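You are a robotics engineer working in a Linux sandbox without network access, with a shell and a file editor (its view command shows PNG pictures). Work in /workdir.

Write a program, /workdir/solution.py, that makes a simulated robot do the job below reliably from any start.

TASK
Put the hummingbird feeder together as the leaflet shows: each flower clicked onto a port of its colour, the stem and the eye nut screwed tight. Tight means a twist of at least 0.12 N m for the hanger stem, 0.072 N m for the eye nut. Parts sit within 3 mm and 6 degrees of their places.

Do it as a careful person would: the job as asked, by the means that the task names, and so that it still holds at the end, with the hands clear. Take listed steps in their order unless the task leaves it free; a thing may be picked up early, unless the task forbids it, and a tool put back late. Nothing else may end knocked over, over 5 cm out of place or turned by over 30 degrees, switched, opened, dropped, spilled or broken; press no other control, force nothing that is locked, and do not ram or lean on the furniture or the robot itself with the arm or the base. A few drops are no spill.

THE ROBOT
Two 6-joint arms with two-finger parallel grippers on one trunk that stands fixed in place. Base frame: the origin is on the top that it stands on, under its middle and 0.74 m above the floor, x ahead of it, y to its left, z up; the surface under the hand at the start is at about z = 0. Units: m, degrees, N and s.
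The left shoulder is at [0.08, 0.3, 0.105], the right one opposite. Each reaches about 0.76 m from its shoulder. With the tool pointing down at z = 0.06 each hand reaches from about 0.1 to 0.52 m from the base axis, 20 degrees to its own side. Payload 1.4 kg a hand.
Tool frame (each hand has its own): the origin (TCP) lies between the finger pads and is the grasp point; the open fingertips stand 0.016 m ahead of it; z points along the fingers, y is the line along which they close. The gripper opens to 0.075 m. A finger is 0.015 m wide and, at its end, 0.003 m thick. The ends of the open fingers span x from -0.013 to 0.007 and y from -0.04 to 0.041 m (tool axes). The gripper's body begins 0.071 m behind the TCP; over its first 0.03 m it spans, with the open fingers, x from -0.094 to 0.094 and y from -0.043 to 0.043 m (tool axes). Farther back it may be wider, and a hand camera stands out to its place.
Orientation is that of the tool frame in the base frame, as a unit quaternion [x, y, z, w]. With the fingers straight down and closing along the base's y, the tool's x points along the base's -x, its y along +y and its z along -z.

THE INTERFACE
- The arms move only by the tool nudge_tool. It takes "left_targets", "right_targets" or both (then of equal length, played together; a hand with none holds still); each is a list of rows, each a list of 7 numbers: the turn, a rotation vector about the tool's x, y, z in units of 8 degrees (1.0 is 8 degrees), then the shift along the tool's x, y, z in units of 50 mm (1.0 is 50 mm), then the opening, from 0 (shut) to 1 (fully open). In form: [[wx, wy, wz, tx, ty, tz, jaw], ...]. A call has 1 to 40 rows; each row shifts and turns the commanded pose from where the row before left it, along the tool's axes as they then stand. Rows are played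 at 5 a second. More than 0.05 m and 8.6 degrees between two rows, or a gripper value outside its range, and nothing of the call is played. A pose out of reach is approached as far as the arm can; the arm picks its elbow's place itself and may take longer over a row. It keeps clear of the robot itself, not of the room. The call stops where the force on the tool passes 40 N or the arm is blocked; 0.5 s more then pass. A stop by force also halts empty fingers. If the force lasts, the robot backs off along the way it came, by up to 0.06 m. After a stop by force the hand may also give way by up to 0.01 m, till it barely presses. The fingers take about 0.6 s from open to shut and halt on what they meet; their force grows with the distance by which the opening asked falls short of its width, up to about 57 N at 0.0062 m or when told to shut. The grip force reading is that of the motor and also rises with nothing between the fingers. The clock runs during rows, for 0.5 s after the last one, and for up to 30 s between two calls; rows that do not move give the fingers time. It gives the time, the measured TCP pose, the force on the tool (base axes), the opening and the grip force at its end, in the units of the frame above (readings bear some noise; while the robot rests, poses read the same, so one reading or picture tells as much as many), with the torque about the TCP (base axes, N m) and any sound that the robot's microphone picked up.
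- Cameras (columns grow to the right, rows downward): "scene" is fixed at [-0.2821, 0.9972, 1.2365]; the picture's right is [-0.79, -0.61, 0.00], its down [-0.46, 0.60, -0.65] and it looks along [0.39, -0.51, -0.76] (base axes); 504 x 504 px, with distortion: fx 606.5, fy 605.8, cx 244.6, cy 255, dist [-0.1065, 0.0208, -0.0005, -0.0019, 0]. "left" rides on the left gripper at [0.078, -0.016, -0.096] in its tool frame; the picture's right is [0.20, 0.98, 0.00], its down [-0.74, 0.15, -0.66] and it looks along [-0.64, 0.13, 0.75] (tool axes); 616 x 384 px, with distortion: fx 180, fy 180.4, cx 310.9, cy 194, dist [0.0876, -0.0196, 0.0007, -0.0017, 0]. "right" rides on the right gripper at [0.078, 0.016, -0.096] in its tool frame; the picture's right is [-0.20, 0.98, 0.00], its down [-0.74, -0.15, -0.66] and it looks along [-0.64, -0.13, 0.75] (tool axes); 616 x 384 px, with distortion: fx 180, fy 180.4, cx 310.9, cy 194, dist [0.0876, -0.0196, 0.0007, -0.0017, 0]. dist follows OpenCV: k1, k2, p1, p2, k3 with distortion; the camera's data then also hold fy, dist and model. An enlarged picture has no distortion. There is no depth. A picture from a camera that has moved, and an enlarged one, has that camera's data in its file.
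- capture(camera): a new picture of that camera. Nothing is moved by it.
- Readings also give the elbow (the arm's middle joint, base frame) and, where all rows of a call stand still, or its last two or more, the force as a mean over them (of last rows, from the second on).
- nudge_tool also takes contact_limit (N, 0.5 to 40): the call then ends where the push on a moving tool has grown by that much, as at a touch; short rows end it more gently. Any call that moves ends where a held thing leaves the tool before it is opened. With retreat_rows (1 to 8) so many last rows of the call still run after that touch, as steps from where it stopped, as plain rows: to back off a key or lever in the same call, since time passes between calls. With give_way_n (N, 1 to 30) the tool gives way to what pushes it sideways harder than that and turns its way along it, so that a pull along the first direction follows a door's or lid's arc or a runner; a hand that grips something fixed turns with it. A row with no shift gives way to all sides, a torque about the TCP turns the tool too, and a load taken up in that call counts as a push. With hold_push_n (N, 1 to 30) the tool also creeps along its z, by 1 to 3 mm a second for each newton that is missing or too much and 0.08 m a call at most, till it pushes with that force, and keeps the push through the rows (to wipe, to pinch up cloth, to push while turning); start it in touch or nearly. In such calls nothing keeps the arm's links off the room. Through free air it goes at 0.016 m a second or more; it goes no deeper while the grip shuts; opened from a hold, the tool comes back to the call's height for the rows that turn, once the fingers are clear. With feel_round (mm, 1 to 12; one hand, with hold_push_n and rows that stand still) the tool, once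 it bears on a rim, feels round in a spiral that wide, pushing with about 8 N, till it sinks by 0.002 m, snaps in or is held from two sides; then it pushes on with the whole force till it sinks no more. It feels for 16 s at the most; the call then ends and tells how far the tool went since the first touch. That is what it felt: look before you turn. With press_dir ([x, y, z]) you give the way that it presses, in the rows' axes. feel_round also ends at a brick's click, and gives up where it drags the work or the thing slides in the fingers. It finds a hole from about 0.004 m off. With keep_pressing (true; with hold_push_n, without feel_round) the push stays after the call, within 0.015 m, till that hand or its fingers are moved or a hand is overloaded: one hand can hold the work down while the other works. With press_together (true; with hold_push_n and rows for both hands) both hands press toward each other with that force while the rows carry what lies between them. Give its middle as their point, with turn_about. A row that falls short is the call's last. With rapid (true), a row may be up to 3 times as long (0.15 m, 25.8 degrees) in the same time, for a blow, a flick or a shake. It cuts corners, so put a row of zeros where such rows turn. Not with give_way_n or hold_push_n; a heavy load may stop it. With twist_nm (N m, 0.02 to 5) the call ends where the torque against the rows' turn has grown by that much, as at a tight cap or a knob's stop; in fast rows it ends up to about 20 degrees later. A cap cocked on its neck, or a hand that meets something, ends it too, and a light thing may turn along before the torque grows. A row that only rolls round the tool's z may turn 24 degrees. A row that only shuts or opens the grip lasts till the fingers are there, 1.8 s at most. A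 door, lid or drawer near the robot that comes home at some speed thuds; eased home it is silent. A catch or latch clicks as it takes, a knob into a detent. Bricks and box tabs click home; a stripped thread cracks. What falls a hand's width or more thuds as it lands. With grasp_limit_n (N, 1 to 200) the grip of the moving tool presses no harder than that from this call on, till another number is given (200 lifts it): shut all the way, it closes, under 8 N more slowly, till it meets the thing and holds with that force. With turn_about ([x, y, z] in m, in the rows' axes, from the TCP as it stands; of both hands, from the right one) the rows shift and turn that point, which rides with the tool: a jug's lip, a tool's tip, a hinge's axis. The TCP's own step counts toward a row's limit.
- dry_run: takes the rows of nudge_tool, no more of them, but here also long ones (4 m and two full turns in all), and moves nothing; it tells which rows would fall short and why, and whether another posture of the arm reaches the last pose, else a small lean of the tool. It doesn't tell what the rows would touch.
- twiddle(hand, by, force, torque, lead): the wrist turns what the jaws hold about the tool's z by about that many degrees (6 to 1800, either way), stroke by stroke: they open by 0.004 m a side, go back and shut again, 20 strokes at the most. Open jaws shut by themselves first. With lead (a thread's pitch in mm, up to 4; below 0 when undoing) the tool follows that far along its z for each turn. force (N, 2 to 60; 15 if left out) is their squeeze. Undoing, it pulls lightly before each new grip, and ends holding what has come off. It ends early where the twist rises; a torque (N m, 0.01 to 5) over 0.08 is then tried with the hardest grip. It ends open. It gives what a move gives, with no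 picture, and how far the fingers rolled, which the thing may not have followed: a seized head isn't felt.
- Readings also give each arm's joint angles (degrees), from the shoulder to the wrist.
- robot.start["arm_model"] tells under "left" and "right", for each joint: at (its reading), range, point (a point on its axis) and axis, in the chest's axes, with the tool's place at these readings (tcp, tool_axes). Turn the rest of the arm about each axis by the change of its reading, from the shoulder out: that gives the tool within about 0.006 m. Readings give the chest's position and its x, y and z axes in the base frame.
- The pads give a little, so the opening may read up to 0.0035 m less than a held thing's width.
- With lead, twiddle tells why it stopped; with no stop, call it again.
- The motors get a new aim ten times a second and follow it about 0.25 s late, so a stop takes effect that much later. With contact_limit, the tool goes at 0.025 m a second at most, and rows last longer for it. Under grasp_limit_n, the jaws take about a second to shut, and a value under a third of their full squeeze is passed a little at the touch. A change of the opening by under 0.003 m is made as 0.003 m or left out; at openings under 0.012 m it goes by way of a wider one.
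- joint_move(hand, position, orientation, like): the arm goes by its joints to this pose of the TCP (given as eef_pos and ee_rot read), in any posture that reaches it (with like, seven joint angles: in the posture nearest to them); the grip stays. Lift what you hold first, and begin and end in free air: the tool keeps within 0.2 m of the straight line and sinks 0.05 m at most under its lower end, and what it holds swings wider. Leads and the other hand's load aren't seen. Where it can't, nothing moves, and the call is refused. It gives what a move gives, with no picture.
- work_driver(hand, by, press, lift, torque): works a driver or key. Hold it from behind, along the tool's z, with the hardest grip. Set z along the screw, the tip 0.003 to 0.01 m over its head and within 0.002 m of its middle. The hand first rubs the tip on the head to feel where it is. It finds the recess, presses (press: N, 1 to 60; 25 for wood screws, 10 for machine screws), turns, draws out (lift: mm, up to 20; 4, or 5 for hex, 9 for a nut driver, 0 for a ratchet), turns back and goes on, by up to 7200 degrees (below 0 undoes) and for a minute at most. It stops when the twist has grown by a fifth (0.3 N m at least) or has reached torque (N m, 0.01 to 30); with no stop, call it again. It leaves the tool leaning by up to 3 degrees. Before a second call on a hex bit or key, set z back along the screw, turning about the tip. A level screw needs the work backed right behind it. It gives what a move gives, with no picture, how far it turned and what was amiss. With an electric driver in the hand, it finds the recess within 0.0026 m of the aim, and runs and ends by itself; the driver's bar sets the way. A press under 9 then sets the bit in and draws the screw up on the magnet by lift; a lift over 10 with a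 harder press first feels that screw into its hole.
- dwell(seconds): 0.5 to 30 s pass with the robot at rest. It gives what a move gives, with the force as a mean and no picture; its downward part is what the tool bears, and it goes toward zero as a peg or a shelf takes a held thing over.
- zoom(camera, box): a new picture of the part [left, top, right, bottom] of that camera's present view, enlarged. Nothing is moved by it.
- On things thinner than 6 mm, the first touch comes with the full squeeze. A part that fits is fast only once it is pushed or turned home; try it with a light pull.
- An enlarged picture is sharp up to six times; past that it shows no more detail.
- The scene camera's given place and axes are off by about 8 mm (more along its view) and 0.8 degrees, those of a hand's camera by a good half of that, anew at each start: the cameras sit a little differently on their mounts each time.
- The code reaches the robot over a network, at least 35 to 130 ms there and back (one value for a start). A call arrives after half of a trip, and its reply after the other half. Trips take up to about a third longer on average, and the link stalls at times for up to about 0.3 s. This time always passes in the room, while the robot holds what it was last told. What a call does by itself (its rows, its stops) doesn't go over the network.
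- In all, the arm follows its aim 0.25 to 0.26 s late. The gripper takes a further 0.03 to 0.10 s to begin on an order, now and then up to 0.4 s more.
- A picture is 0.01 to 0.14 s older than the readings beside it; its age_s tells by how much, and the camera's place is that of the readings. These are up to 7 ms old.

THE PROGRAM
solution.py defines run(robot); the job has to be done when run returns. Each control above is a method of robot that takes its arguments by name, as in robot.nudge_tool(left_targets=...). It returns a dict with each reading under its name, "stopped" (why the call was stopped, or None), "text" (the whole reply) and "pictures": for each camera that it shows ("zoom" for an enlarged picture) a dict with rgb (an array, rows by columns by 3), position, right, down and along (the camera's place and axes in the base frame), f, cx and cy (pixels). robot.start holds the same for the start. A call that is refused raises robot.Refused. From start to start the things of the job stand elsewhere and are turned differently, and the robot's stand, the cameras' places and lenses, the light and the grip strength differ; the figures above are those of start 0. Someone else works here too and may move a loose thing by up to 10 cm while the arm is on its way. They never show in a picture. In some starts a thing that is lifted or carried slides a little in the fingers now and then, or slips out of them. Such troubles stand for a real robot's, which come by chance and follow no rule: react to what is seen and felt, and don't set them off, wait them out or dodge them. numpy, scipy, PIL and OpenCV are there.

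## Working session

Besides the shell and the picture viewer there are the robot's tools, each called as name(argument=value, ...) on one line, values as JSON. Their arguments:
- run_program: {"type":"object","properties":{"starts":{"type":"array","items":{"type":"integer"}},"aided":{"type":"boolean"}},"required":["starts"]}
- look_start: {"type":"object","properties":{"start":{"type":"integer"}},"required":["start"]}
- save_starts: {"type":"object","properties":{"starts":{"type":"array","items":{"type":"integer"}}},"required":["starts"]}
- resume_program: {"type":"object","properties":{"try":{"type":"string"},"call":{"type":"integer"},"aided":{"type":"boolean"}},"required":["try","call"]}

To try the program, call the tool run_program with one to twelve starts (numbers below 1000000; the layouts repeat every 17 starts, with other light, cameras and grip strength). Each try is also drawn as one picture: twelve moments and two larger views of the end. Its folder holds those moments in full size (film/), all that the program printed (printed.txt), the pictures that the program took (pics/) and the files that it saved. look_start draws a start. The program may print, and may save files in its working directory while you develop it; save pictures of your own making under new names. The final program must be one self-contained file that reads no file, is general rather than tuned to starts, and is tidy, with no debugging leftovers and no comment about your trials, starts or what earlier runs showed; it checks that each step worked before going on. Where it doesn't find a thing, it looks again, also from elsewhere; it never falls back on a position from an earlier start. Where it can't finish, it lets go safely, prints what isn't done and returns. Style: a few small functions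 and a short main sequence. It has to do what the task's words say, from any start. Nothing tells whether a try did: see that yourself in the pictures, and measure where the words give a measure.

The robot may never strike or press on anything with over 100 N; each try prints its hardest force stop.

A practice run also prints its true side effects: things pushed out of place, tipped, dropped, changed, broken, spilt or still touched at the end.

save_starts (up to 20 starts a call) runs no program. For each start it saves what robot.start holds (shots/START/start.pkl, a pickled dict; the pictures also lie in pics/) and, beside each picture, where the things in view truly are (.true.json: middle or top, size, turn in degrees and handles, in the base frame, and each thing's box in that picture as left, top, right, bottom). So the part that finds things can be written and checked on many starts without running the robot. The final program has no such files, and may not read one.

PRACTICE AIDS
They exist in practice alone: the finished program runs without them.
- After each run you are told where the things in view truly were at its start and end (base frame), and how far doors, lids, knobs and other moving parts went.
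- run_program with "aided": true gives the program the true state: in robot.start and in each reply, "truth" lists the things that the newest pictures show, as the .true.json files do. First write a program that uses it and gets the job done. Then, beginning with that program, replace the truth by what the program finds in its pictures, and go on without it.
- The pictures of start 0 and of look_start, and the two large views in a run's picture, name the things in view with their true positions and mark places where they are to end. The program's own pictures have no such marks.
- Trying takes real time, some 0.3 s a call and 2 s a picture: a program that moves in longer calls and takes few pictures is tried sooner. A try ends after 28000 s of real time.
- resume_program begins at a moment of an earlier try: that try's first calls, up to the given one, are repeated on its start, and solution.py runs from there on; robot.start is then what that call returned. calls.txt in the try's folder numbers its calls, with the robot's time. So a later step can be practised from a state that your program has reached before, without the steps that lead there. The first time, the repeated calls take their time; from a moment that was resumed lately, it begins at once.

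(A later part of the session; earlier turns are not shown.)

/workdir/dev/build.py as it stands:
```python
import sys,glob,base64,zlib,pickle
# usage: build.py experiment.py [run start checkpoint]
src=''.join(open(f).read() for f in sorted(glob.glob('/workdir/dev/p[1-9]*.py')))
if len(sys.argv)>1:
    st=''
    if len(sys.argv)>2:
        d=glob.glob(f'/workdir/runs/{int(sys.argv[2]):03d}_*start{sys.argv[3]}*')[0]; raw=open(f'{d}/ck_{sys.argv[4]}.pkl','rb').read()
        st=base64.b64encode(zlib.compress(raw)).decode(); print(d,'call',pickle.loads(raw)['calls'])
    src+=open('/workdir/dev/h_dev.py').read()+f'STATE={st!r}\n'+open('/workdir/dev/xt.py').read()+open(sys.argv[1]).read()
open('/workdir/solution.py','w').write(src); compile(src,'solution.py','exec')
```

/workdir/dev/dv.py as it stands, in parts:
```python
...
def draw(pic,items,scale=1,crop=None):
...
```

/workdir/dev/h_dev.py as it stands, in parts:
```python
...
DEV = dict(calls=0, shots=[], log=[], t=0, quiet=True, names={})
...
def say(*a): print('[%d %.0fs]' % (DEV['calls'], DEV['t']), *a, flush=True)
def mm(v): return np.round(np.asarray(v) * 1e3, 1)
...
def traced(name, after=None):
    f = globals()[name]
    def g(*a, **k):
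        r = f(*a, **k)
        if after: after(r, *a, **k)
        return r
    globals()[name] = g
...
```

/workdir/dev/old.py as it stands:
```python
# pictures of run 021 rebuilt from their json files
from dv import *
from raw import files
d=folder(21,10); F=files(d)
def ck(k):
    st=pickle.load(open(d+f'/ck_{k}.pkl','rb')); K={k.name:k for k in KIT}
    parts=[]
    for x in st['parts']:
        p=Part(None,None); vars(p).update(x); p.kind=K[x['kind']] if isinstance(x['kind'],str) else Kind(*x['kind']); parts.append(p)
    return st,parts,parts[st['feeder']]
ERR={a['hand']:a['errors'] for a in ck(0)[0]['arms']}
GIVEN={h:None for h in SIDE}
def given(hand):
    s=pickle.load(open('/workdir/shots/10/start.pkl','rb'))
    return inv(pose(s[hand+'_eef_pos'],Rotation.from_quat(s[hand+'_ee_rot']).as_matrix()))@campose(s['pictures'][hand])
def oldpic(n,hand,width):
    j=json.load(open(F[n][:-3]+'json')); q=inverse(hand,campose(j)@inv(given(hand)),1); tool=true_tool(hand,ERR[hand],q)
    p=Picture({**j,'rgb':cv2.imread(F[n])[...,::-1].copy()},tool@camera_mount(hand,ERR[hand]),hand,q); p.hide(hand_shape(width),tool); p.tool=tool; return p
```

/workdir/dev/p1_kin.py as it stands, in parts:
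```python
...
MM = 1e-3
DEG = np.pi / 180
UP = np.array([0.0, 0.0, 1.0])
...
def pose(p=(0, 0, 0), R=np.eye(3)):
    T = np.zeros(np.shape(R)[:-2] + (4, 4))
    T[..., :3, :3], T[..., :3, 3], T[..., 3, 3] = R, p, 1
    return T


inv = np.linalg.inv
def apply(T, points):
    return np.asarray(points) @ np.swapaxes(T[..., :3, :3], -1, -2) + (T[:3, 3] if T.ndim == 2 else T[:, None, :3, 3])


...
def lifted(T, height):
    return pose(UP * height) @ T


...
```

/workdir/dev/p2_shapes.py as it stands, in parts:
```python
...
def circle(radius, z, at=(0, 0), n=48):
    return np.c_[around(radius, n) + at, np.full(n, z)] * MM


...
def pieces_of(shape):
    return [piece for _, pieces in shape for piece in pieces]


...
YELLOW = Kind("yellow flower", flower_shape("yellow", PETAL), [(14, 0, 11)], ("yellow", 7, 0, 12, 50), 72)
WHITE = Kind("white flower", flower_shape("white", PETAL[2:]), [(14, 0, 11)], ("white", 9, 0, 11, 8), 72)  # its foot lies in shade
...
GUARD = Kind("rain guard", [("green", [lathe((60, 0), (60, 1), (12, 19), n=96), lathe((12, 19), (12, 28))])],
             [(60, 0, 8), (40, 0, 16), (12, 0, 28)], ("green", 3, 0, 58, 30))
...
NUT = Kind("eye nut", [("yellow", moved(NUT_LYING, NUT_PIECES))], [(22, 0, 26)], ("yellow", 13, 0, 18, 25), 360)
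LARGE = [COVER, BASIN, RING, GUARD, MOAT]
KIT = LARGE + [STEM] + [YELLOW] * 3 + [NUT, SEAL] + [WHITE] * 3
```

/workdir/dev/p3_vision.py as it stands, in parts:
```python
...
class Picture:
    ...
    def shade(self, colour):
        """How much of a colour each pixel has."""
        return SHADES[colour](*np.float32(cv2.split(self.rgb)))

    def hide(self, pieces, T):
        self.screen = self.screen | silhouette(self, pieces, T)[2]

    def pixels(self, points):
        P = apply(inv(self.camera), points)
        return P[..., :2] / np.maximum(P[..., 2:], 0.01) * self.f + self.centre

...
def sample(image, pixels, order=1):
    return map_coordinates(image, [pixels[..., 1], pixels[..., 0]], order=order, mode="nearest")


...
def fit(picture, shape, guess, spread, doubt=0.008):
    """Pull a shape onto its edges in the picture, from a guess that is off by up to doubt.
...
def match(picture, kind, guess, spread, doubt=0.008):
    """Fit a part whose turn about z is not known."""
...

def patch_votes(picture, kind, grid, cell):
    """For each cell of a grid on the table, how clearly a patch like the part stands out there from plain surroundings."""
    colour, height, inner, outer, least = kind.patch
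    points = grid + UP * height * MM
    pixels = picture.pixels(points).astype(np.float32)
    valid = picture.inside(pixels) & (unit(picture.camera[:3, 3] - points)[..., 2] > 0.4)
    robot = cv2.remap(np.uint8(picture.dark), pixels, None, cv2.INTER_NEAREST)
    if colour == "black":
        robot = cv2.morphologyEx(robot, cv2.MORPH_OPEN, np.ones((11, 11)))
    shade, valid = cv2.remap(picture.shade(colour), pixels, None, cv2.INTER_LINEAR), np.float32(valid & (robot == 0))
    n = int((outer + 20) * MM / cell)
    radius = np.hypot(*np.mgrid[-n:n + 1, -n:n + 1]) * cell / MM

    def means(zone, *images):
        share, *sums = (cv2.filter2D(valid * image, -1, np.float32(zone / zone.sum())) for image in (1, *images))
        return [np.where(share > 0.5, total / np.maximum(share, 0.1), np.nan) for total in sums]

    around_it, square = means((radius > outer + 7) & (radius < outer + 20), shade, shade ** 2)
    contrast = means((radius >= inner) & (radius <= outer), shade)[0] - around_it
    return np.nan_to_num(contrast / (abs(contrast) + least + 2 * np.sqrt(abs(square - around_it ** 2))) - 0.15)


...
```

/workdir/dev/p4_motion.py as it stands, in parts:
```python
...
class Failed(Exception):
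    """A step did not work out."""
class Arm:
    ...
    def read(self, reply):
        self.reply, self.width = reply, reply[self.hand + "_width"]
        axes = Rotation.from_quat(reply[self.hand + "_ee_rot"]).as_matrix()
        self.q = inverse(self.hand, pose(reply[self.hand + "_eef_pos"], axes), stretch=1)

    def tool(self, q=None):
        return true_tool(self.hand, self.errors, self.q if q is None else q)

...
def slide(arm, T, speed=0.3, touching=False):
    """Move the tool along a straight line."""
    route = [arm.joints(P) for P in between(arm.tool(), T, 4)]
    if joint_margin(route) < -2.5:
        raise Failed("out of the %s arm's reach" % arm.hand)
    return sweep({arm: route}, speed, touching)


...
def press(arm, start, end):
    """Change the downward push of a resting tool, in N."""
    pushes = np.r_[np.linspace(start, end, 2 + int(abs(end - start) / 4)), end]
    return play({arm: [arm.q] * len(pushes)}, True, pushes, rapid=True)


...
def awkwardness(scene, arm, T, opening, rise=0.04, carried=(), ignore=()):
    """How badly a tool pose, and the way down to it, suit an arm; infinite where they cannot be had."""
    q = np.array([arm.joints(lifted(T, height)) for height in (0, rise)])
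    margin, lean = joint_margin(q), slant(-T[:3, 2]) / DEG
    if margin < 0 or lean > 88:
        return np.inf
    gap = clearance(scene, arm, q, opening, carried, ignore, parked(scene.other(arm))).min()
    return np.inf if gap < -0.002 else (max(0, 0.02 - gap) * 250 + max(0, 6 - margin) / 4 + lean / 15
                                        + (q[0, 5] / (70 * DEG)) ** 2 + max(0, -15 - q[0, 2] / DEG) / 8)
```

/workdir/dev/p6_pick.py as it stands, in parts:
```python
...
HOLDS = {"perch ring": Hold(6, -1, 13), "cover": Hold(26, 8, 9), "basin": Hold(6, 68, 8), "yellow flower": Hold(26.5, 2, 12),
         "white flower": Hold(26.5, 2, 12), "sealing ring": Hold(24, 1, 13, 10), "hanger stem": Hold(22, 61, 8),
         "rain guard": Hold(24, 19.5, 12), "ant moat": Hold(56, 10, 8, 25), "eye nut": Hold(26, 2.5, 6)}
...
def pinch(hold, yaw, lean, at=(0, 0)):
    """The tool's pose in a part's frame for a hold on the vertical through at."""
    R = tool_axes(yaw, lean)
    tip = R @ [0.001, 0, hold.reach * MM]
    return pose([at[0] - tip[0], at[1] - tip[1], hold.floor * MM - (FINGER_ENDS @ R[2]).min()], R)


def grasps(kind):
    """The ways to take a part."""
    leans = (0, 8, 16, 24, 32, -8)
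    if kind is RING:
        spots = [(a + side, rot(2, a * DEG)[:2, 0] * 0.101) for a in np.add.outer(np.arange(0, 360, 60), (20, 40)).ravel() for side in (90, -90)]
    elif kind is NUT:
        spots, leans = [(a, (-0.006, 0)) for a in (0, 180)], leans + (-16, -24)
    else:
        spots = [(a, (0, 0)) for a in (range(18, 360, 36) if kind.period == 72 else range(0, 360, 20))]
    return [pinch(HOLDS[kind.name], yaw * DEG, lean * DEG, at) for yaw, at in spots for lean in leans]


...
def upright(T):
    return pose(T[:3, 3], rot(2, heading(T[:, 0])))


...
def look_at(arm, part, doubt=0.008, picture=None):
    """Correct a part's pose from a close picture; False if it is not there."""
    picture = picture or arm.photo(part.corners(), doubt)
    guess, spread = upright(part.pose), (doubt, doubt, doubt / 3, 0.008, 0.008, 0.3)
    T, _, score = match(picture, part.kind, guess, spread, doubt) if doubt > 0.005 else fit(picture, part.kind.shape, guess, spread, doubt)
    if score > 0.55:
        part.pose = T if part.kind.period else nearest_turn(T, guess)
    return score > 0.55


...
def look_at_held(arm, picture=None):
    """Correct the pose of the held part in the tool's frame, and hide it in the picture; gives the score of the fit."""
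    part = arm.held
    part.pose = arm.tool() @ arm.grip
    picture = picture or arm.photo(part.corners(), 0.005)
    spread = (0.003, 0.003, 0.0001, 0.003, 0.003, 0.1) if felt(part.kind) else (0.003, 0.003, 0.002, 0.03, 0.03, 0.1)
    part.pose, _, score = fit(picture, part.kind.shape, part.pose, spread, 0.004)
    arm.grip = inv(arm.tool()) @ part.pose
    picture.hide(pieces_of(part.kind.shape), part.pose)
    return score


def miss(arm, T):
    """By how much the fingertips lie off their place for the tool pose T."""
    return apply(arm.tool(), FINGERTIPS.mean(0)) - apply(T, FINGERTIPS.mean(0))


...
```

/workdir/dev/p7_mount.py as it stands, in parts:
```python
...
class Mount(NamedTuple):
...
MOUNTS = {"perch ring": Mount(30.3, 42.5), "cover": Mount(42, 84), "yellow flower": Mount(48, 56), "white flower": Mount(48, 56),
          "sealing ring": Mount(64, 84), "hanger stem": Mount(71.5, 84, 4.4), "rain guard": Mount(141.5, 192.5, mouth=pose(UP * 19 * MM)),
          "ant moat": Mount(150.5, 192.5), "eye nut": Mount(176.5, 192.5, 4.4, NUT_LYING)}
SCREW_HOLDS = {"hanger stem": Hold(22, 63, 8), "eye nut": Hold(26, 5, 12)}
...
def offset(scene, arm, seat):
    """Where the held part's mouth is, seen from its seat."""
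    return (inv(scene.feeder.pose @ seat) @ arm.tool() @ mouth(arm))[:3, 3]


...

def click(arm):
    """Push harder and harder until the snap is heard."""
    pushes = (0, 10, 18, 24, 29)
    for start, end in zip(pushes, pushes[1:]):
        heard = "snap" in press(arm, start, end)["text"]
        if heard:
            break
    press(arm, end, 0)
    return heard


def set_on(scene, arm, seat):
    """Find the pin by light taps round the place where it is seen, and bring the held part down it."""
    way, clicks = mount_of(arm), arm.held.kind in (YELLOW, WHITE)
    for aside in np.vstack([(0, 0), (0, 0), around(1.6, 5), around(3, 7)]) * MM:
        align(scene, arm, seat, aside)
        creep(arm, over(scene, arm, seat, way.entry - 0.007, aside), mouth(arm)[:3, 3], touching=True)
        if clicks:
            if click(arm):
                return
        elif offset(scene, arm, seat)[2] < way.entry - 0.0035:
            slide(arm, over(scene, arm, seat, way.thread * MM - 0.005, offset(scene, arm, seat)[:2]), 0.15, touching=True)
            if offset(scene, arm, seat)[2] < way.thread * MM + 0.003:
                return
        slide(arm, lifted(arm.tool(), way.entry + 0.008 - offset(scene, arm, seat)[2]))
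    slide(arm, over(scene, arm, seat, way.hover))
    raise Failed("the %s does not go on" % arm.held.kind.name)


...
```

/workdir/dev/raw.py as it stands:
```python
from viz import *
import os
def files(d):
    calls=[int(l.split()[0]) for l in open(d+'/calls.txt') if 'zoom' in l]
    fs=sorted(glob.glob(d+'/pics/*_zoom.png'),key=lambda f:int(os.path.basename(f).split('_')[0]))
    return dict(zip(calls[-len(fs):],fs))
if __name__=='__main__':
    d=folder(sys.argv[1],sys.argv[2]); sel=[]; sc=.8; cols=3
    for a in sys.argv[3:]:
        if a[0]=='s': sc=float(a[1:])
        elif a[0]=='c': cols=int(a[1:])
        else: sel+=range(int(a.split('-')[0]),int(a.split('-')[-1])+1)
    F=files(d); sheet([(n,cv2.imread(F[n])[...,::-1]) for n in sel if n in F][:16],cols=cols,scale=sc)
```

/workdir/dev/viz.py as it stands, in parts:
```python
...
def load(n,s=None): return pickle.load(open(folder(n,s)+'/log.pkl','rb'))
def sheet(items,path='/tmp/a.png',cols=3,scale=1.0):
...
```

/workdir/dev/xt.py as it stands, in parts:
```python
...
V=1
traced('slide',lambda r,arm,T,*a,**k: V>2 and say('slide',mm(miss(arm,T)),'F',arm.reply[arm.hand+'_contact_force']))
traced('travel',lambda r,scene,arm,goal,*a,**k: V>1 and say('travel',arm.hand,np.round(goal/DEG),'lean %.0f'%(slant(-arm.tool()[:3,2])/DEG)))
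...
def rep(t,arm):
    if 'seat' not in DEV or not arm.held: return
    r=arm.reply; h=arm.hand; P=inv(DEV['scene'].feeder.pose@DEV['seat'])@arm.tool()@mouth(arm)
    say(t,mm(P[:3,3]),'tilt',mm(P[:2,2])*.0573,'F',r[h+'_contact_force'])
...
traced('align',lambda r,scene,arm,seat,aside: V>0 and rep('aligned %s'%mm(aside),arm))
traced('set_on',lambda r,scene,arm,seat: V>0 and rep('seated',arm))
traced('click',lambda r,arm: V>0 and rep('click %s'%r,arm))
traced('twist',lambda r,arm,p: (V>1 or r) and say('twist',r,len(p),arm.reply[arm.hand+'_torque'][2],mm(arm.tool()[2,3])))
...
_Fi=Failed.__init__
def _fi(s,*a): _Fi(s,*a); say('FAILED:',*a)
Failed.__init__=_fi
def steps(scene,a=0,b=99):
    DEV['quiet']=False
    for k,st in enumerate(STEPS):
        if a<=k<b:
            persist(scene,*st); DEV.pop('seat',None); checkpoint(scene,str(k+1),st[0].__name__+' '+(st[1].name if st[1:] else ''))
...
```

View /tmp/a.png

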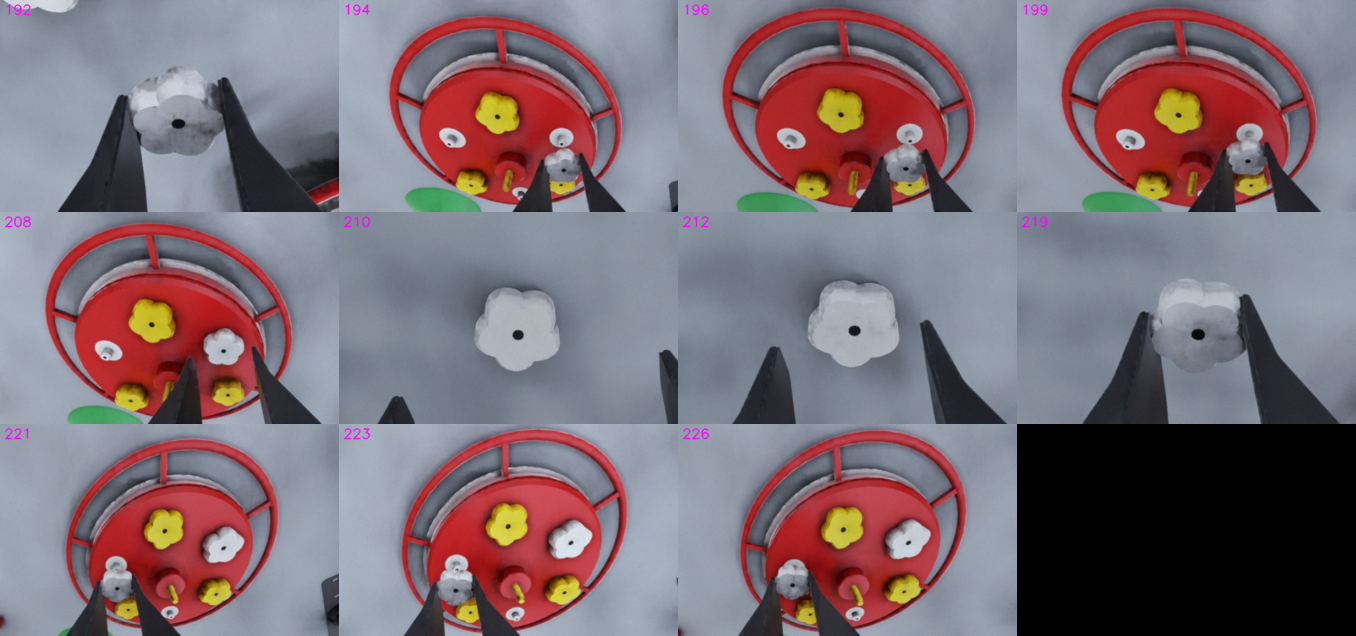

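```bash
cd /workdir; grep -l "click" runs/*/printed.txt; grep -h -B6 "snap" runs/01[4-9]_*/printed.txt runs/020*/printed.txt | cut -c1-190 | head -50; python3 - <<'E'
import pickle,glob,numpy as np
for f in sorted(glob.glob('/workdir/runs/01[3-9]*/dev.pkl')):
    try: L=pickle.load(open(f,'rb'))['log']
    except Exception as e: print(f,e); continue
    for i,l in enumerate(L):
        if 'snap' in l['r'].get('text',''):
            h='left' if 'left_targets' in l['args'] else 'right'
            print(f[14:26],[(x['n'],round(x['r'][h+'_eef_pos'][2]*1e3,1),x['r'][h+'_contact_force'][2]) for x in L[i-4:i+2]])
E
```

```text
runs/021_start10/printed.txt
runs/021_start12/printed.txt
runs/021_start9/printed.txt
[98 138s] held 0.69 width 26.0 [ 2.4 -0.3 18.7] axis [-0.7 -0.3]
[100 139s] 4 fl-seat [-1.3 -0.1  7.5] [ 0.3  0.1 -0.4] [1.7, 2.03, 12.32]
[101 140s] 8 fl-seat [-0.7 -1.   4.5] [ 0.1 -0.  -0.1] [0.25, -0.14, 12.64]
[102 141s] 12 fl-seat [-1.3 -1.1  1.7] [-0.4  0.2  0. ] [-0.39, -1.07, 15.82]
[103 142s] 16 fl-seat [-0.9 -1.   1.9] [-0.1 -0.1  0. ] [1.85, 2.24, 15.57]
[104 144s] 20 fl-seat [-0.6 -1.1  0.7] [-0.6  0.3 -0.1] [-1.52, -2.98, 19.95]
[105 145s]   ~ nudge_tool None heard: snap
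014_start12/ [(101, 71.2, 12.7), (102, 68.2, 15.7), (103, 68.6, 15.4), (104, 67.2, 18.9), (105, 66.2, 22.7), (106, 63.9, 28.8)]
```

```bash
cd /workdir/dev; python3 - <<'E'
s=open('p3_vision.py').read()
s=s.replace('''def patch_votes(''','''def centre_on_dot(picture, guess, doubt):
    """Shift a flower in its own plane to where its black middle shows; its outline is easily lost in shadows."""
    poses = guess @ np.array([pose((x, y, 0)) for x, y in itertools.product(np.arange(-doubt, doubt, 0.0006), repeat=2)])
    middle, ring = (sample(picture.shade("black"), picture.pixels(apply(poses, circle(radius, 11, n=8)))) for radius in (0.8, 3.5))
    contrast = middle.min(1) - ring.max(1)
    T, covariance, score = fit(picture, YELLOW.shape[1:], poses[contrast.argmax()], (0.001, 0.001, 1e-5, 1e-4, 1e-4, 1e-4), 0.001)
    return T, covariance, score * (contrast.max() > 20)


def patch_votes(''')
open('p3_vision.py','w').write(s)
E
cat > t19.py <<'E'
from old import *
out=[]
for ns,g in [((192,194,196,199),(0.5,0.8,18.7)),((219,221,223,226,237,240,244,247,258,261),(0,0.3,19.5)),((447,449,451,454),(1.5,0.7,17.2)),((474,476,478,485,492,506,509,527),(-1,0.6,18))]:
    for n in ns:
        if n not in F: continue
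        p=oldpic(n,'right',.0262); G=pose(apply(p.tool,np.array(g)*MM)); t=time.time()
        T,_,sc=centre_on_dot(p,G,.006); print(n,'%.2f'%sc,(inv(p.tool)@T)[:3,3]*1e3,'%.2fs'%(time.time()-t))
        out.append((n,draw(p,[(WHITE.shape,T)],1,(200,200))))
sheet(out,cols=7)
E
python3 t19.py
```

```text
192 1.00 [ 0.25  0.9  18.73] 0.01s
194 1.00 [ 0.57  0.87 18.69] 0.01s
196 1.00 [ 0.69  0.61 18.67] 0.01s
199 1.00 [ 0.37  0.73 18.72] 0.01s
219 1.00 [ 0.49  0.59 19.51] 0.01s
221 1.00 [ 0.92  0.59 19.49] 0.01s
223 1.00 [ 0.83  0.3  19.49] 0.01s
226 1.00 [ 0.71  0.39 19.51] 0.01s
237 1.00 [-2.52 -0.2  19.49] 0.01s
240 1.00 [-2.51  0.02 19.49] 0.01s
244 1.00 [-2.39 -0.18 19.51] 0.01s
247 1.00 [-2.54 -0.05 19.48] 0.01s
258 1.00 [-2.53 -0.27 19.47] 0.01s
261 1.00 [-2.66 -0.14 19.47] 0.01s
447 1.00 [ 1.18  0.82 17.2 ] 0.01s
449 1.00 [ 1.5   0.69 17.2 ] 0.01s
451 1.00 [ 1.41  0.41 17.19] 0.01s
454 1.00 [ 1.55  0.59 17.2 ] 0.01s
474 1.00 [-3.4   0.76 17.98] 0.01s
476 1.00 [-3.27  0.44 17.97] 0.01s
478 1.00 [-3.41  0.45 17.93] 0.01s
485 1.00 [-3.5   0.55 17.91] 0.01s
492 1.00 [-3.55  0.53 17.89] 0.01s
506 1.00 [-5.51  0.39 17.82] 0.01s
509 1.00 [-5.33  0.43 17.88] 0.01s
527 1.00 [-5.47  0.52 17.8 ] 0.01s
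```

View /tmp/a.png

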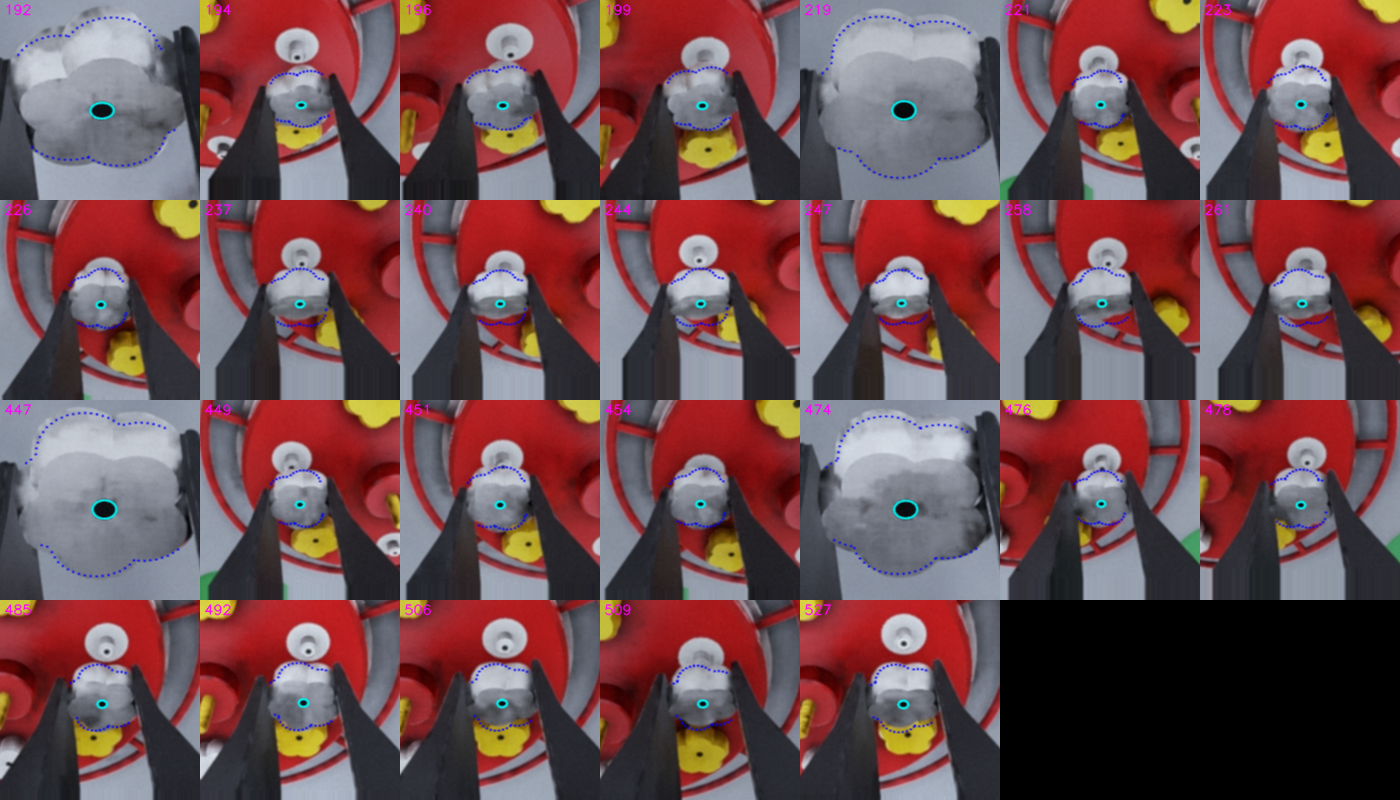

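```bash
cd /workdir/dev; cat > t20.py <<'E'
from old import *
st,parts,fd=ck(12); print([n for n in F if 759<n<830]); out=[]
P0=fd.pose
for seq in [(766,768,771,774,780,783,787,790,794,797),(947,949,952,955,959,962,966,969),(1113,1115,1118,1121)]:
  for mode in (0,1):
    grip=inv(pinch(HOLDS['rain guard'],0,24*DEG)); fp=P0; res=[]
    for k,n in enumerate(seq):
        if n not in F: print('no',n); continue
        p=oldpic(n,'left',.0225)
        T,_,sg=fit(p,GUARD.shape,p.tool@grip,(.003,.003,.002,.03,.03,.1),.004); grip=inv(p.tool)@T
        if k==0: continue
        p.hide(pieces_of(GUARD.shape),T)
        if k==1: fp,_,sf=match(p,fd.kind,upright(fp),(.01,.01,.004,*[(.008,.015)[mode]]*2,.3),.01)
        else: fp,_,sf=fit(p,fd.kind.shape,(upright(fp),fp)[mode],(.004,.004,.0015,*[(.008,.004)[mode]]*2,.3),.004)
        print(n,mode,'g %.2f f %.2f'%(sg,sf),'top',apply(fp,UP*.1925)*1e3,'tilt',fp[:2,2]/DEG,'mouth off',(inv(fp)@T@[0,0,.0145,1])[:3]*1e3,'gt',T[:2,2]/DEG,grip[:3,3]*1e3)
        if mode and len(out)<6: out.append((n,draw(p,[(fd.kind.shape,fp),(GUARD.shape,T,np.packbits(0*p.screen))],1)))
sheet(out,cols=2)
E
python3 t20.py
```

```text
[760, 762, 766, 768, 771, 774, 781, 784, 788, 791, 795, 798, 804, 807, 811, 814, 818, 821, 827]
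768 0 g 0.99 f 0.81 top [248.53  20.89 192.44] tilt [-0.25 -0.25] mouth off [-53.06 -63.44 219.36] gt [ 0.21 -0.13] [11.47  0.37 35.61]
771 0 g 1.00 f 0.86 top [246.45  21.89 192.21] tilt [-0.36  0.56] mouth off [ -6.68   4.07 206.58] gt [-1.61 -0.56] [11.46  0.36 35.64]
774 0 g 0.99 f 0.84 top [246.74  22.28 191.66] tilt [-0.25  0.61] mouth off [ -3.36   0.72 193.68] gt [-1.25  0.9 ] [11.48  0.39 35.64]
no 780
no 783
no 787
no 790
no 794
no 797
768 1 g 0.99 f 0.80 top [248.4   20.93 192.47] tilt [-0.3  -0.23] mouth off [-52.9  -63.45 219.38] gt [ 0.21 -0.13] [11.47  0.37 35.61]
771 1 g 1.00 f 0.86 top [246.53  20.96 192.23] tilt [-0.3   0.16] mouth off [ -7.1    5.03 206.52] gt [-1.61 -0.56] [11.46  0.36 35.64]
774 1 g 0.99 f 0.85 top [246.64  21.99 191.7 ] tilt [-0.27  0.48] mouth off [ -3.36   1.03 193.64] gt [-1.25  0.9 ] [11.48  0.39 35.64]
no 780
no 783
no 787
no 790
no 794
no 797
949 0 g 1.00 f 0.81 top [248.72  20.04 192.59] tilt [-0.26 -0.22] mouth off [-53.42 -61.62 219.08] gt [-0.06  0.12] [11.91  0.36 35.73]
952 0 g 1.00 f 0.84 top [246.73  20.84 192.02] tilt [-0.37  0.48] mouth off [ -7.01   4.34 205.21] gt [-1.75 -0.48] [11.85  0.39 35.75]
955 0 g 1.00 f 0.82 top [247.27  21.68 191.83] tilt [-0.31  0.68] mouth off [ -4.17   0.29 195.62] gt [-1.05  0.7 ] [11.86  0.38 35.75]
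959 0 g 1.00 f 0.84 top [246.76  20.67 191.94] tilt [-0.41  0.48] mouth off [ -6.92   4.26 205.62] gt [-2.14  0.69] [11.84  0.4  35.72]
962 0 g 1.00 f 0.85 top [247.61  20.56 191.77] tilt [-0.1   0.34] mouth off [ -5.47   1.55 193.41] gt [-0.07 -0.58] [11.85  0.37 35.74]
966 0 g 1.00 f 0.83 top [247.22  21.03 192.12] tilt [-0.25  0.5 ] mouth off [ -7.07   4.48 201.68] gt [-2.16 -0.1 ] [11.84  0.42 35.74]
969 0 g 1.00 f 0.86 top [247.43  21.09 191.98] tilt [-0.16  0.61] mouth off [ -2.8    1.06 194.74] gt [-0.36 -0.01] [11.84  0.41 35.73]
949 1 g 1.00 f 0.81 top [248.68  20.04 192.58] tilt [-0.28 -0.22] mouth off [-53.38 -61.61 219.12] gt [-0.06  0.12] [11.91  0.36 35.73]
952 1 g 1.00 f 0.86 top [246.84  20.08 192.03] tilt [-0.3   0.16] mouth off [ -7.38   5.09 205.17] gt [-1.75 -0.48] [11.85  0.39 35.75]
955 1 g 1.00 f 0.83 top [247.19  21.26 191.85] tilt [-0.33  0.5 ] mouth off [ -4.23   0.73 195.61] gt [-1.05  0.7 ] [11.86  0.38 35.75]
959 1 g 1.00 f 0.83 top [246.65  20.89 191.95] tilt [-0.46  0.58] mouth off [ -6.74   4.06 205.63] gt [-2.14  0.69] [11.84  0.4  35.72]
962 1 g 1.00 f 0.85 top [246.94  21.15 191.84] tilt [-0.38  0.6 ] mouth off [ -4.65   1.2  193.37] gt [-0.07 -0.58] [11.85  0.37 35.74]
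966 1 g 1.00 f 0.85 top [246.84  21.42 192.1 ] tilt [-0.42  0.68] mouth off [ -6.55   4.21 201.72] gt [-2.16 -0.1 ] [11.84  0.42 35.74]
969 1 g 1.00 f 0.86 top [246.99  21.47 191.98] tilt [-0.35  0.79] mouth off [ -2.25   0.83 194.75] gt [-0.36 -0.01] [11.84  0.41 35.73]
1115 0 g 0.99 f 0.78 top [249.23  19.19 192.69] tilt [-0.31 -0.2 ] mouth off [-55.62 -63.51 218.65] gt [-0.31  0.5 ] [10.71  0.42 35.94]
1118 0 g 0.99 f 0.88 top [247.54  19.24 192.11] tilt [-0.24  0.38] mouth off [ -7.6    3.3  205.08] gt [-1.66 -0.57] [10.71  0.41 36.  ]
1121 0 g 1.00 f 0.86 top [247.48  20.17 191.75] tilt [-0.3   0.62] mouth off [ -2.14   0.12 197.47] gt [-1.19  1.07] [10.72  0.41 35.94]
1115 1 g 0.99 f 0.78 top [249.1   19.22 192.68] tilt [-0.37 -0.18] mouth off [-55.47 -63.5  218.73] gt [-0.31  0.5 ] [10.71  0.42 35.94]
1118 1 g 0.99 f 0.87 top [247.35  18.67 192.11] tilt [-0.3   0.15] mouth off [ -7.6    3.96 205.06] gt [-1.66 -0.57] [10.71  0.41 36.  ]
1121 1 g 1.00 f 0.88 top [247.4   19.75 191.75] tilt [-0.32  0.46] mouth off [ -2.2    0.55 197.48] gt [-1.19  1.07] [10.72  0.41 35.94]
```

View /tmp/a.png

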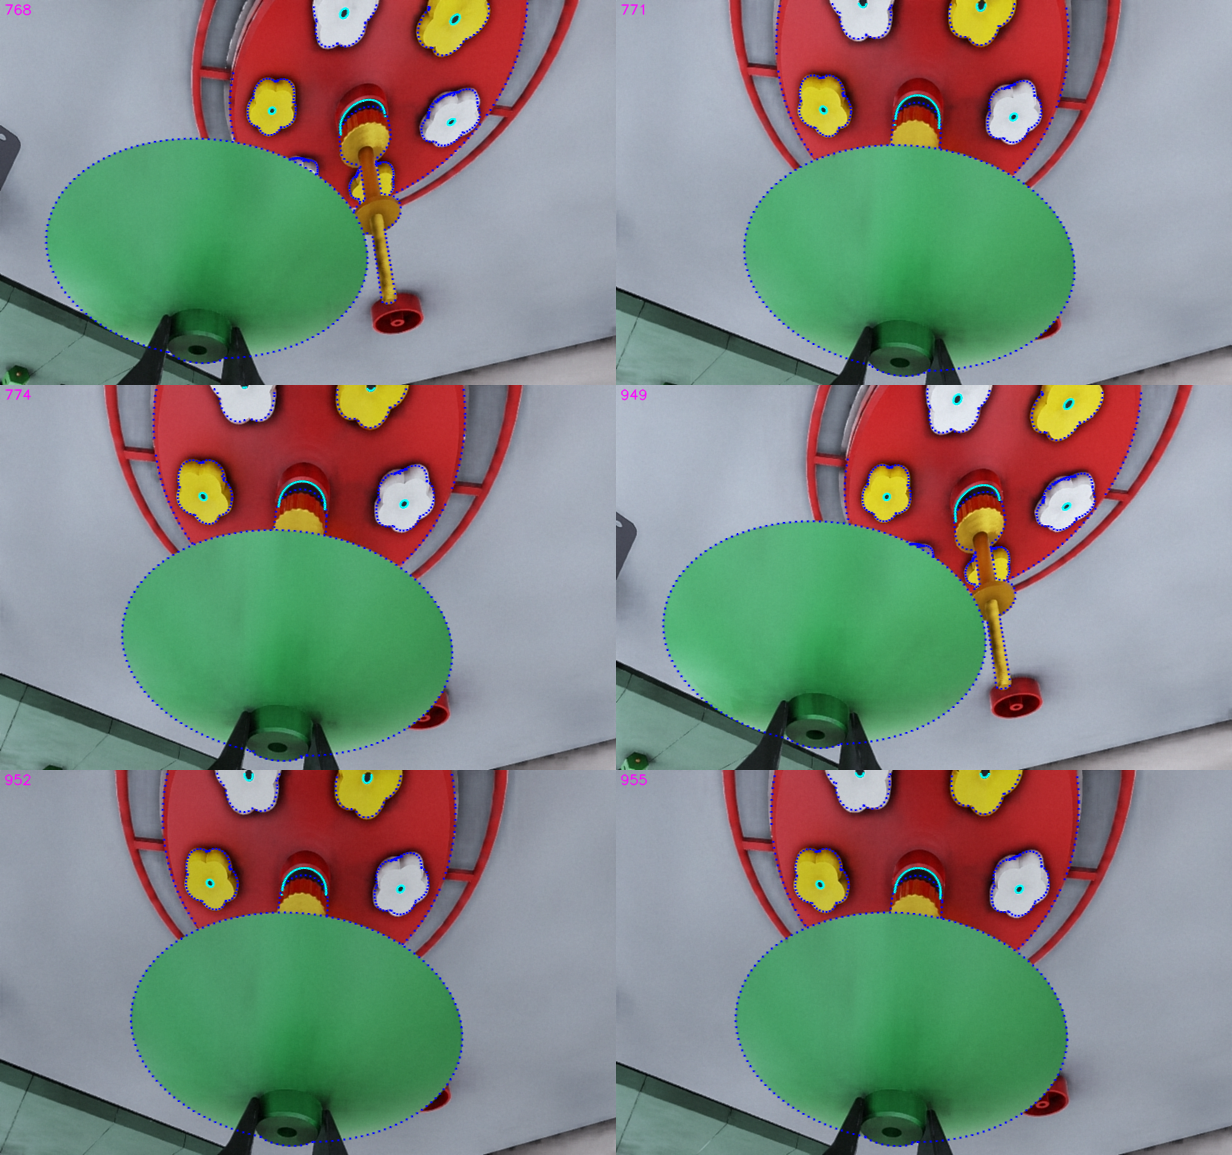

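```bash
cd /workdir/dev; python3 - <<'E'
s=open('p2_shapes.py').read()
s=s.replace('''LARGE = [''','''FLOWERS = [YELLOW, WHITE]
LARGE = [''')
open('p2_shapes.py','w').write(s)
s=open('p6_pick.py').read()
s=s.replace('''(doubt, doubt, doubt / 3, 0.008, 0.008, 0.3)
    T, _, score = match(picture, part.kind, guess, spread, doubt) if doubt > 0.005 else fit(picture, part.kind.shape, guess, spread, doubt)
''','''(doubt, doubt, doubt / 3, 0.01, 0.01, 0.3)
    T, _, score = match(picture, part.kind, guess, spread, doubt) if doubt > 0.005 else fit(picture, part.kind.shape, guess, spread, doubt)
    if part.kind in FLOWERS:
        T, _, score = centre_on_dot(picture, upright(T), doubt)
''')
s=s.replace('''    part.pose, _, score = fit(picture, part.kind.shape, part.pose, spread, 0.004)
''','''    part.pose, _, score = (centre_on_dot(picture, part.pose, 0.005) if part.kind in FLOWERS
                           else fit(picture, part.kind.shape, part.pose, spread, 0.004))
''')
s=s.replace("leans = (0, 8, 16, 24, 32, -8)","leans = (0, 8, 16, 24, 32, 40, -8)")
open('p6_pick.py','w').write(s)
s=open('p4_motion.py').read()
s=s.replace("max(0, 6 - margin) / 4","max(0, 9 - margin) / 4")
open('p4_motion.py','w').write(s)
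s=open('p7_mount.py').read()
s=s.replace('mouth=pose(UP * 19 * MM)','mouth=pose(UP * 14.5 * MM)').replace('Mount(150.5, 192.5)','Mount(155, 192.5)').replace('Mount(176.5, 192.5','Mount(181, 192.5')
s=s.replace('''def click(arm):
    """Push harder and harder until the snap is heard."""
    pushes = (0, 10, 18, 24, 29)
    for start, end in zip(pushes, pushes[1:]):
        heard = "snap" in press(arm, start, end)["text"]
        if heard:
            break
    press(arm, end, 0)
    return heard
''','''def click(scene, arm, seat):
    """Push a flower harder and harder until its snap is heard; False if it stays on top of the port."""
    pushes = (0, 9, 16, 23, 29)
    for start, end in zip(pushes, pushes[1:]):
        heard = "snap" in press(arm, start, end)["text"]
        if heard or offset(scene, arm, seat)[2] > 0.0048:
            break
    press(arm, end, 0)
    if start and not heard:
        slide(arm, lifted(arm.tool(), 0.02))
        raise Failed("the flower does not click on")
    return heard
''')
s=s.replace("if click(arm):","if click(scene, arm, seat):").replace("arm.held.kind in (YELLOW, WHITE)","arm.held.kind in FLOWERS")
open('p7_mount.py','w').write(s)
s=open('xt.py').read()
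s=s.replace("traced('click',lambda r,arm:","traced('press',lambda r,arm,a,b: V>0 and b>a and rep('press %d'%b,arm))\ntraced('click',lambda r,scene,arm,seat:")
s=s.replace("V>2 and say('slide',mm(miss(arm,T)),'F',arm.reply[arm.hand+'_contact_force']))","(V>2 and say('slide',mm(miss(arm,T)),'F',arm.reply[arm.hand+'_contact_force']), k.get('touching') and rep('slid',arm)))")
s=s.replace("traced('set_on',lambda r,scene,arm,seat: V>0 and rep('seated',arm))\n","")
s=s.replace("def _fi(s,*a): _Fi(s,*a); say('FAILED:',*a)","""def _fi(s,*a):
    _Fi(s,*a); say('FAILED:',*a); DEV['fails']=DEV.get('fails',0)+1
    if DEV['fails']>MAXFAIL: raise RuntimeError('too many failures')
MAXFAIL=4""")
open('xt.py','w').write(s)
E
cat > x9.py <<'E'
V=2; MAXFAIL=0
def body(scene):
    steps(scene,12)
E
python3 build.py x9.py 21 10 12
```

```text
/workdir/runs/021_start10 call 758
```

resume_program(try="021_start10", call=758)

```text
start 10: the program ran to its end; ended at 1431 s after 250 calls; force stops 0; side effects: none; picture: runs/022_start10/film.png
truly, at the start (base frame, m): nectar basin middle [0.262, 0.205, 0.042], turned -78.0 degrees; perch ring middle [0.353, 0.449, 0.006], turned 89.0 degrees; feeder cover middle [0.162, -0.01, 0.011], turned 164.0 degrees; sealing ring middle [0.064, 0.458, 0.004], turned 47.0 degrees; rain guard middle [0.451, 0.094, 0.014], turned -170.0 degrees; ant moat middle [0.517, -0.073, 0.013], turned 41.0 degrees; yellow feeding flower middle [0.186, -0.252, 0.006], turned -49.0 degrees; white feeding flower middle [0.128, -0.147, 0.006], turned 161.0 degrees; yellow feeding flower middle [0.444, -0.178, 0.006], turned 127.0 degrees; white feeding flower middle [0.247, -0.154, 0.006], turned 95.0 degrees; yellow feeding flower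 middle [0.34, -0.28, 0.006], turned 80.0 degrees; white feeding flower middle [0.254, -0.204, 0.006], turned 21.0 degrees; hanger stem middle [0.467, 0.587, 0.061], turned -74.0 degrees; eye nut middle [0.26, 0.6, 0.013], turned 61.0 degrees; leaflet middle [0.64, 0.389, 0.133], turned -90.0 degrees; notched upright middle [0.365, -0.715, 0.043], turned -82.0 degrees
truly, at the end (base frame, m): nectar basin middle [0.24, 0.013, 0.042], turned -103.0 degrees; perch ring middle [0.24, 0.014, 0.036], turned -4.0 degrees; feeder cover middle [0.24, 0.014, 0.053], turned 179.0 degrees; rain guard middle [0.239, 0.013, 0.142], turned 140.0 degrees; ant moat middle [0.24, 0.013, 0.169], turned 78.0 degrees; yellow feeding flower middle [0.194, -0.012, 0.054], turned -116.0 degrees; white feeding flower middle [0.239, -0.039, 0.054], turned 167.0 degrees; white feeding flower middle [0.195, 0.041, 0.054], turned 72.0 degrees; hanger stem middle [0.24, 0.013, 0.132], turned 138.0 degrees; eye nut middle [0.24, 0.013, 0.202], turned -19.0 degrees; leaflet middle [0.64, 0.389, 0.133], turned -90.0 degrees
, -2.6]
[871 1231s] held 0.79 width 25.0 [-7.6 -0.5 17.9] tilt [-3.1 -1.5]
[871 1231s] look basin True [248.   17.    0.4] tilt [-0.1  0.1]
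[873 1234s] creep [ 0.4  3.4 19.1] tilt [-0.1  0.2] F [-1.7, 0.6, 1.5]
[874 1234s] held 0.74 width 25.0 [-7.7 -0.5 17.9] tilt [1.5 1.7]
[874 1234s] look basin True [249.4  16.5   0.4] tilt [-0.3  0.3]
[875 1236s] creep [-1.3  2.1 14.6] tilt [ 2.6 -0.8] F [-1.2, -0.2, 1.6]
[876 1238s] creep [ 0.   1.6 13.4] tilt [ 2.5 -0.8] F [-1.4, 1.0, 0.3]
[876 1238s] aligned [0.5 1.5] [ 0.   1.6 13.4] tilt [ 2.5 -0.8] F [-1.4, 1.0, 0.3]
[877 1239s] tap [0.1 1.1 5.1] tilt [ 2.6 -1. ] F [-2.0, 0.3, 3.9]
[878 1241s] slid [-2.8  0.1  5.4] tilt [1.9 0.5] F [1.1, 2.1, 2.6]
[881 1243s] look basin True [248.9  17.1   0.7] tilt [ 0.6 -0.2]
[881 1243s] CK 15 mount eye nut real 3198 cpu 7
[882 1247s] travel left [ 45. -10.   8. -10.   0.   0.] lean 15
[883 1253s] travel right [ 55.  16. -23.  -7.  19.  55.] lean 24
[884 1253s] look basin True [244.7  18.1   0.4] tilt [ 0.1 -0.5]
[890 1262s] twist False 12 0.08 202.9
[893 1266s] look basin True [246.3  17.4   0.2] tilt [ 0.  -0.6]
[899 1275s] twist False 12 0.09 203.0
[902 1279s] look basin True [246.6  17.1   0.2] tilt [-0.2 -0.6]
[908 1288s] twist False 12 0.07 200.0
[911 1292s] look basin True [246.8  17.6   0. ] tilt [-0.4 -0.7]
[917 1301s] twist False 12 0.06 201.6
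[920 1305s] look basin True [246.4  17.    0.5] tilt [-0.3 -0.6]
[926 1314s] twist False 12 0.11 204.2
[929 1318s] look basin True [246.   17.3   0.6] tilt [-0.2 -0.8]
[935 1327s] twist False 12 0.06 203.7
[938 1331s] look basin True [246.3  16.7   0.2] tilt [-0.2 -0.7]
[944 1340s] twist False 12 0.05 199.8
[947 1344s] look basin True [246.5  16.7   0.4] tilt [-0.2 -0.9]
[953 1353s] twist False 12 0.04 200.9
[956 1357s] look basin True [246.6  16.1   0.5] tilt [-0.3 -0.7]
[962 1366s] twist False 12 0.02 202.8
[965 1370s] look basin True [246.6  16.1   0.6] tilt [-0.3 -0.7]
[971 1379s] twist False 12 0.08 204.1
[974 1383s] look basin True [246.6  16.2   0.7] tilt [-0.3 -0.8]
[980 1392s] twist False 12 0.08 203.5
[983 1397s] look basin True [246.6  15.5   0.5] tilt [-0.2 -0.6]
[989 1405s] twist False 12 0.08 201.2
[992 1410s] look basin True [246.5  15.7   0.4] tilt [-0.3 -0.6]
[998 1419s] twist False 12 0.04 203.6
[1001 1423s] look basin True [246.7  15.6   0.4] tilt [-0.2 -0.5]
[1006 1430s] twist True 12 0.24 202.9
[1008 1431s] look basin True [245.1  16.8   0.5] tilt [-0.5 -0.5]
[1008 1431s] CK 16 screw eye nut real 3822 cpu 9
```

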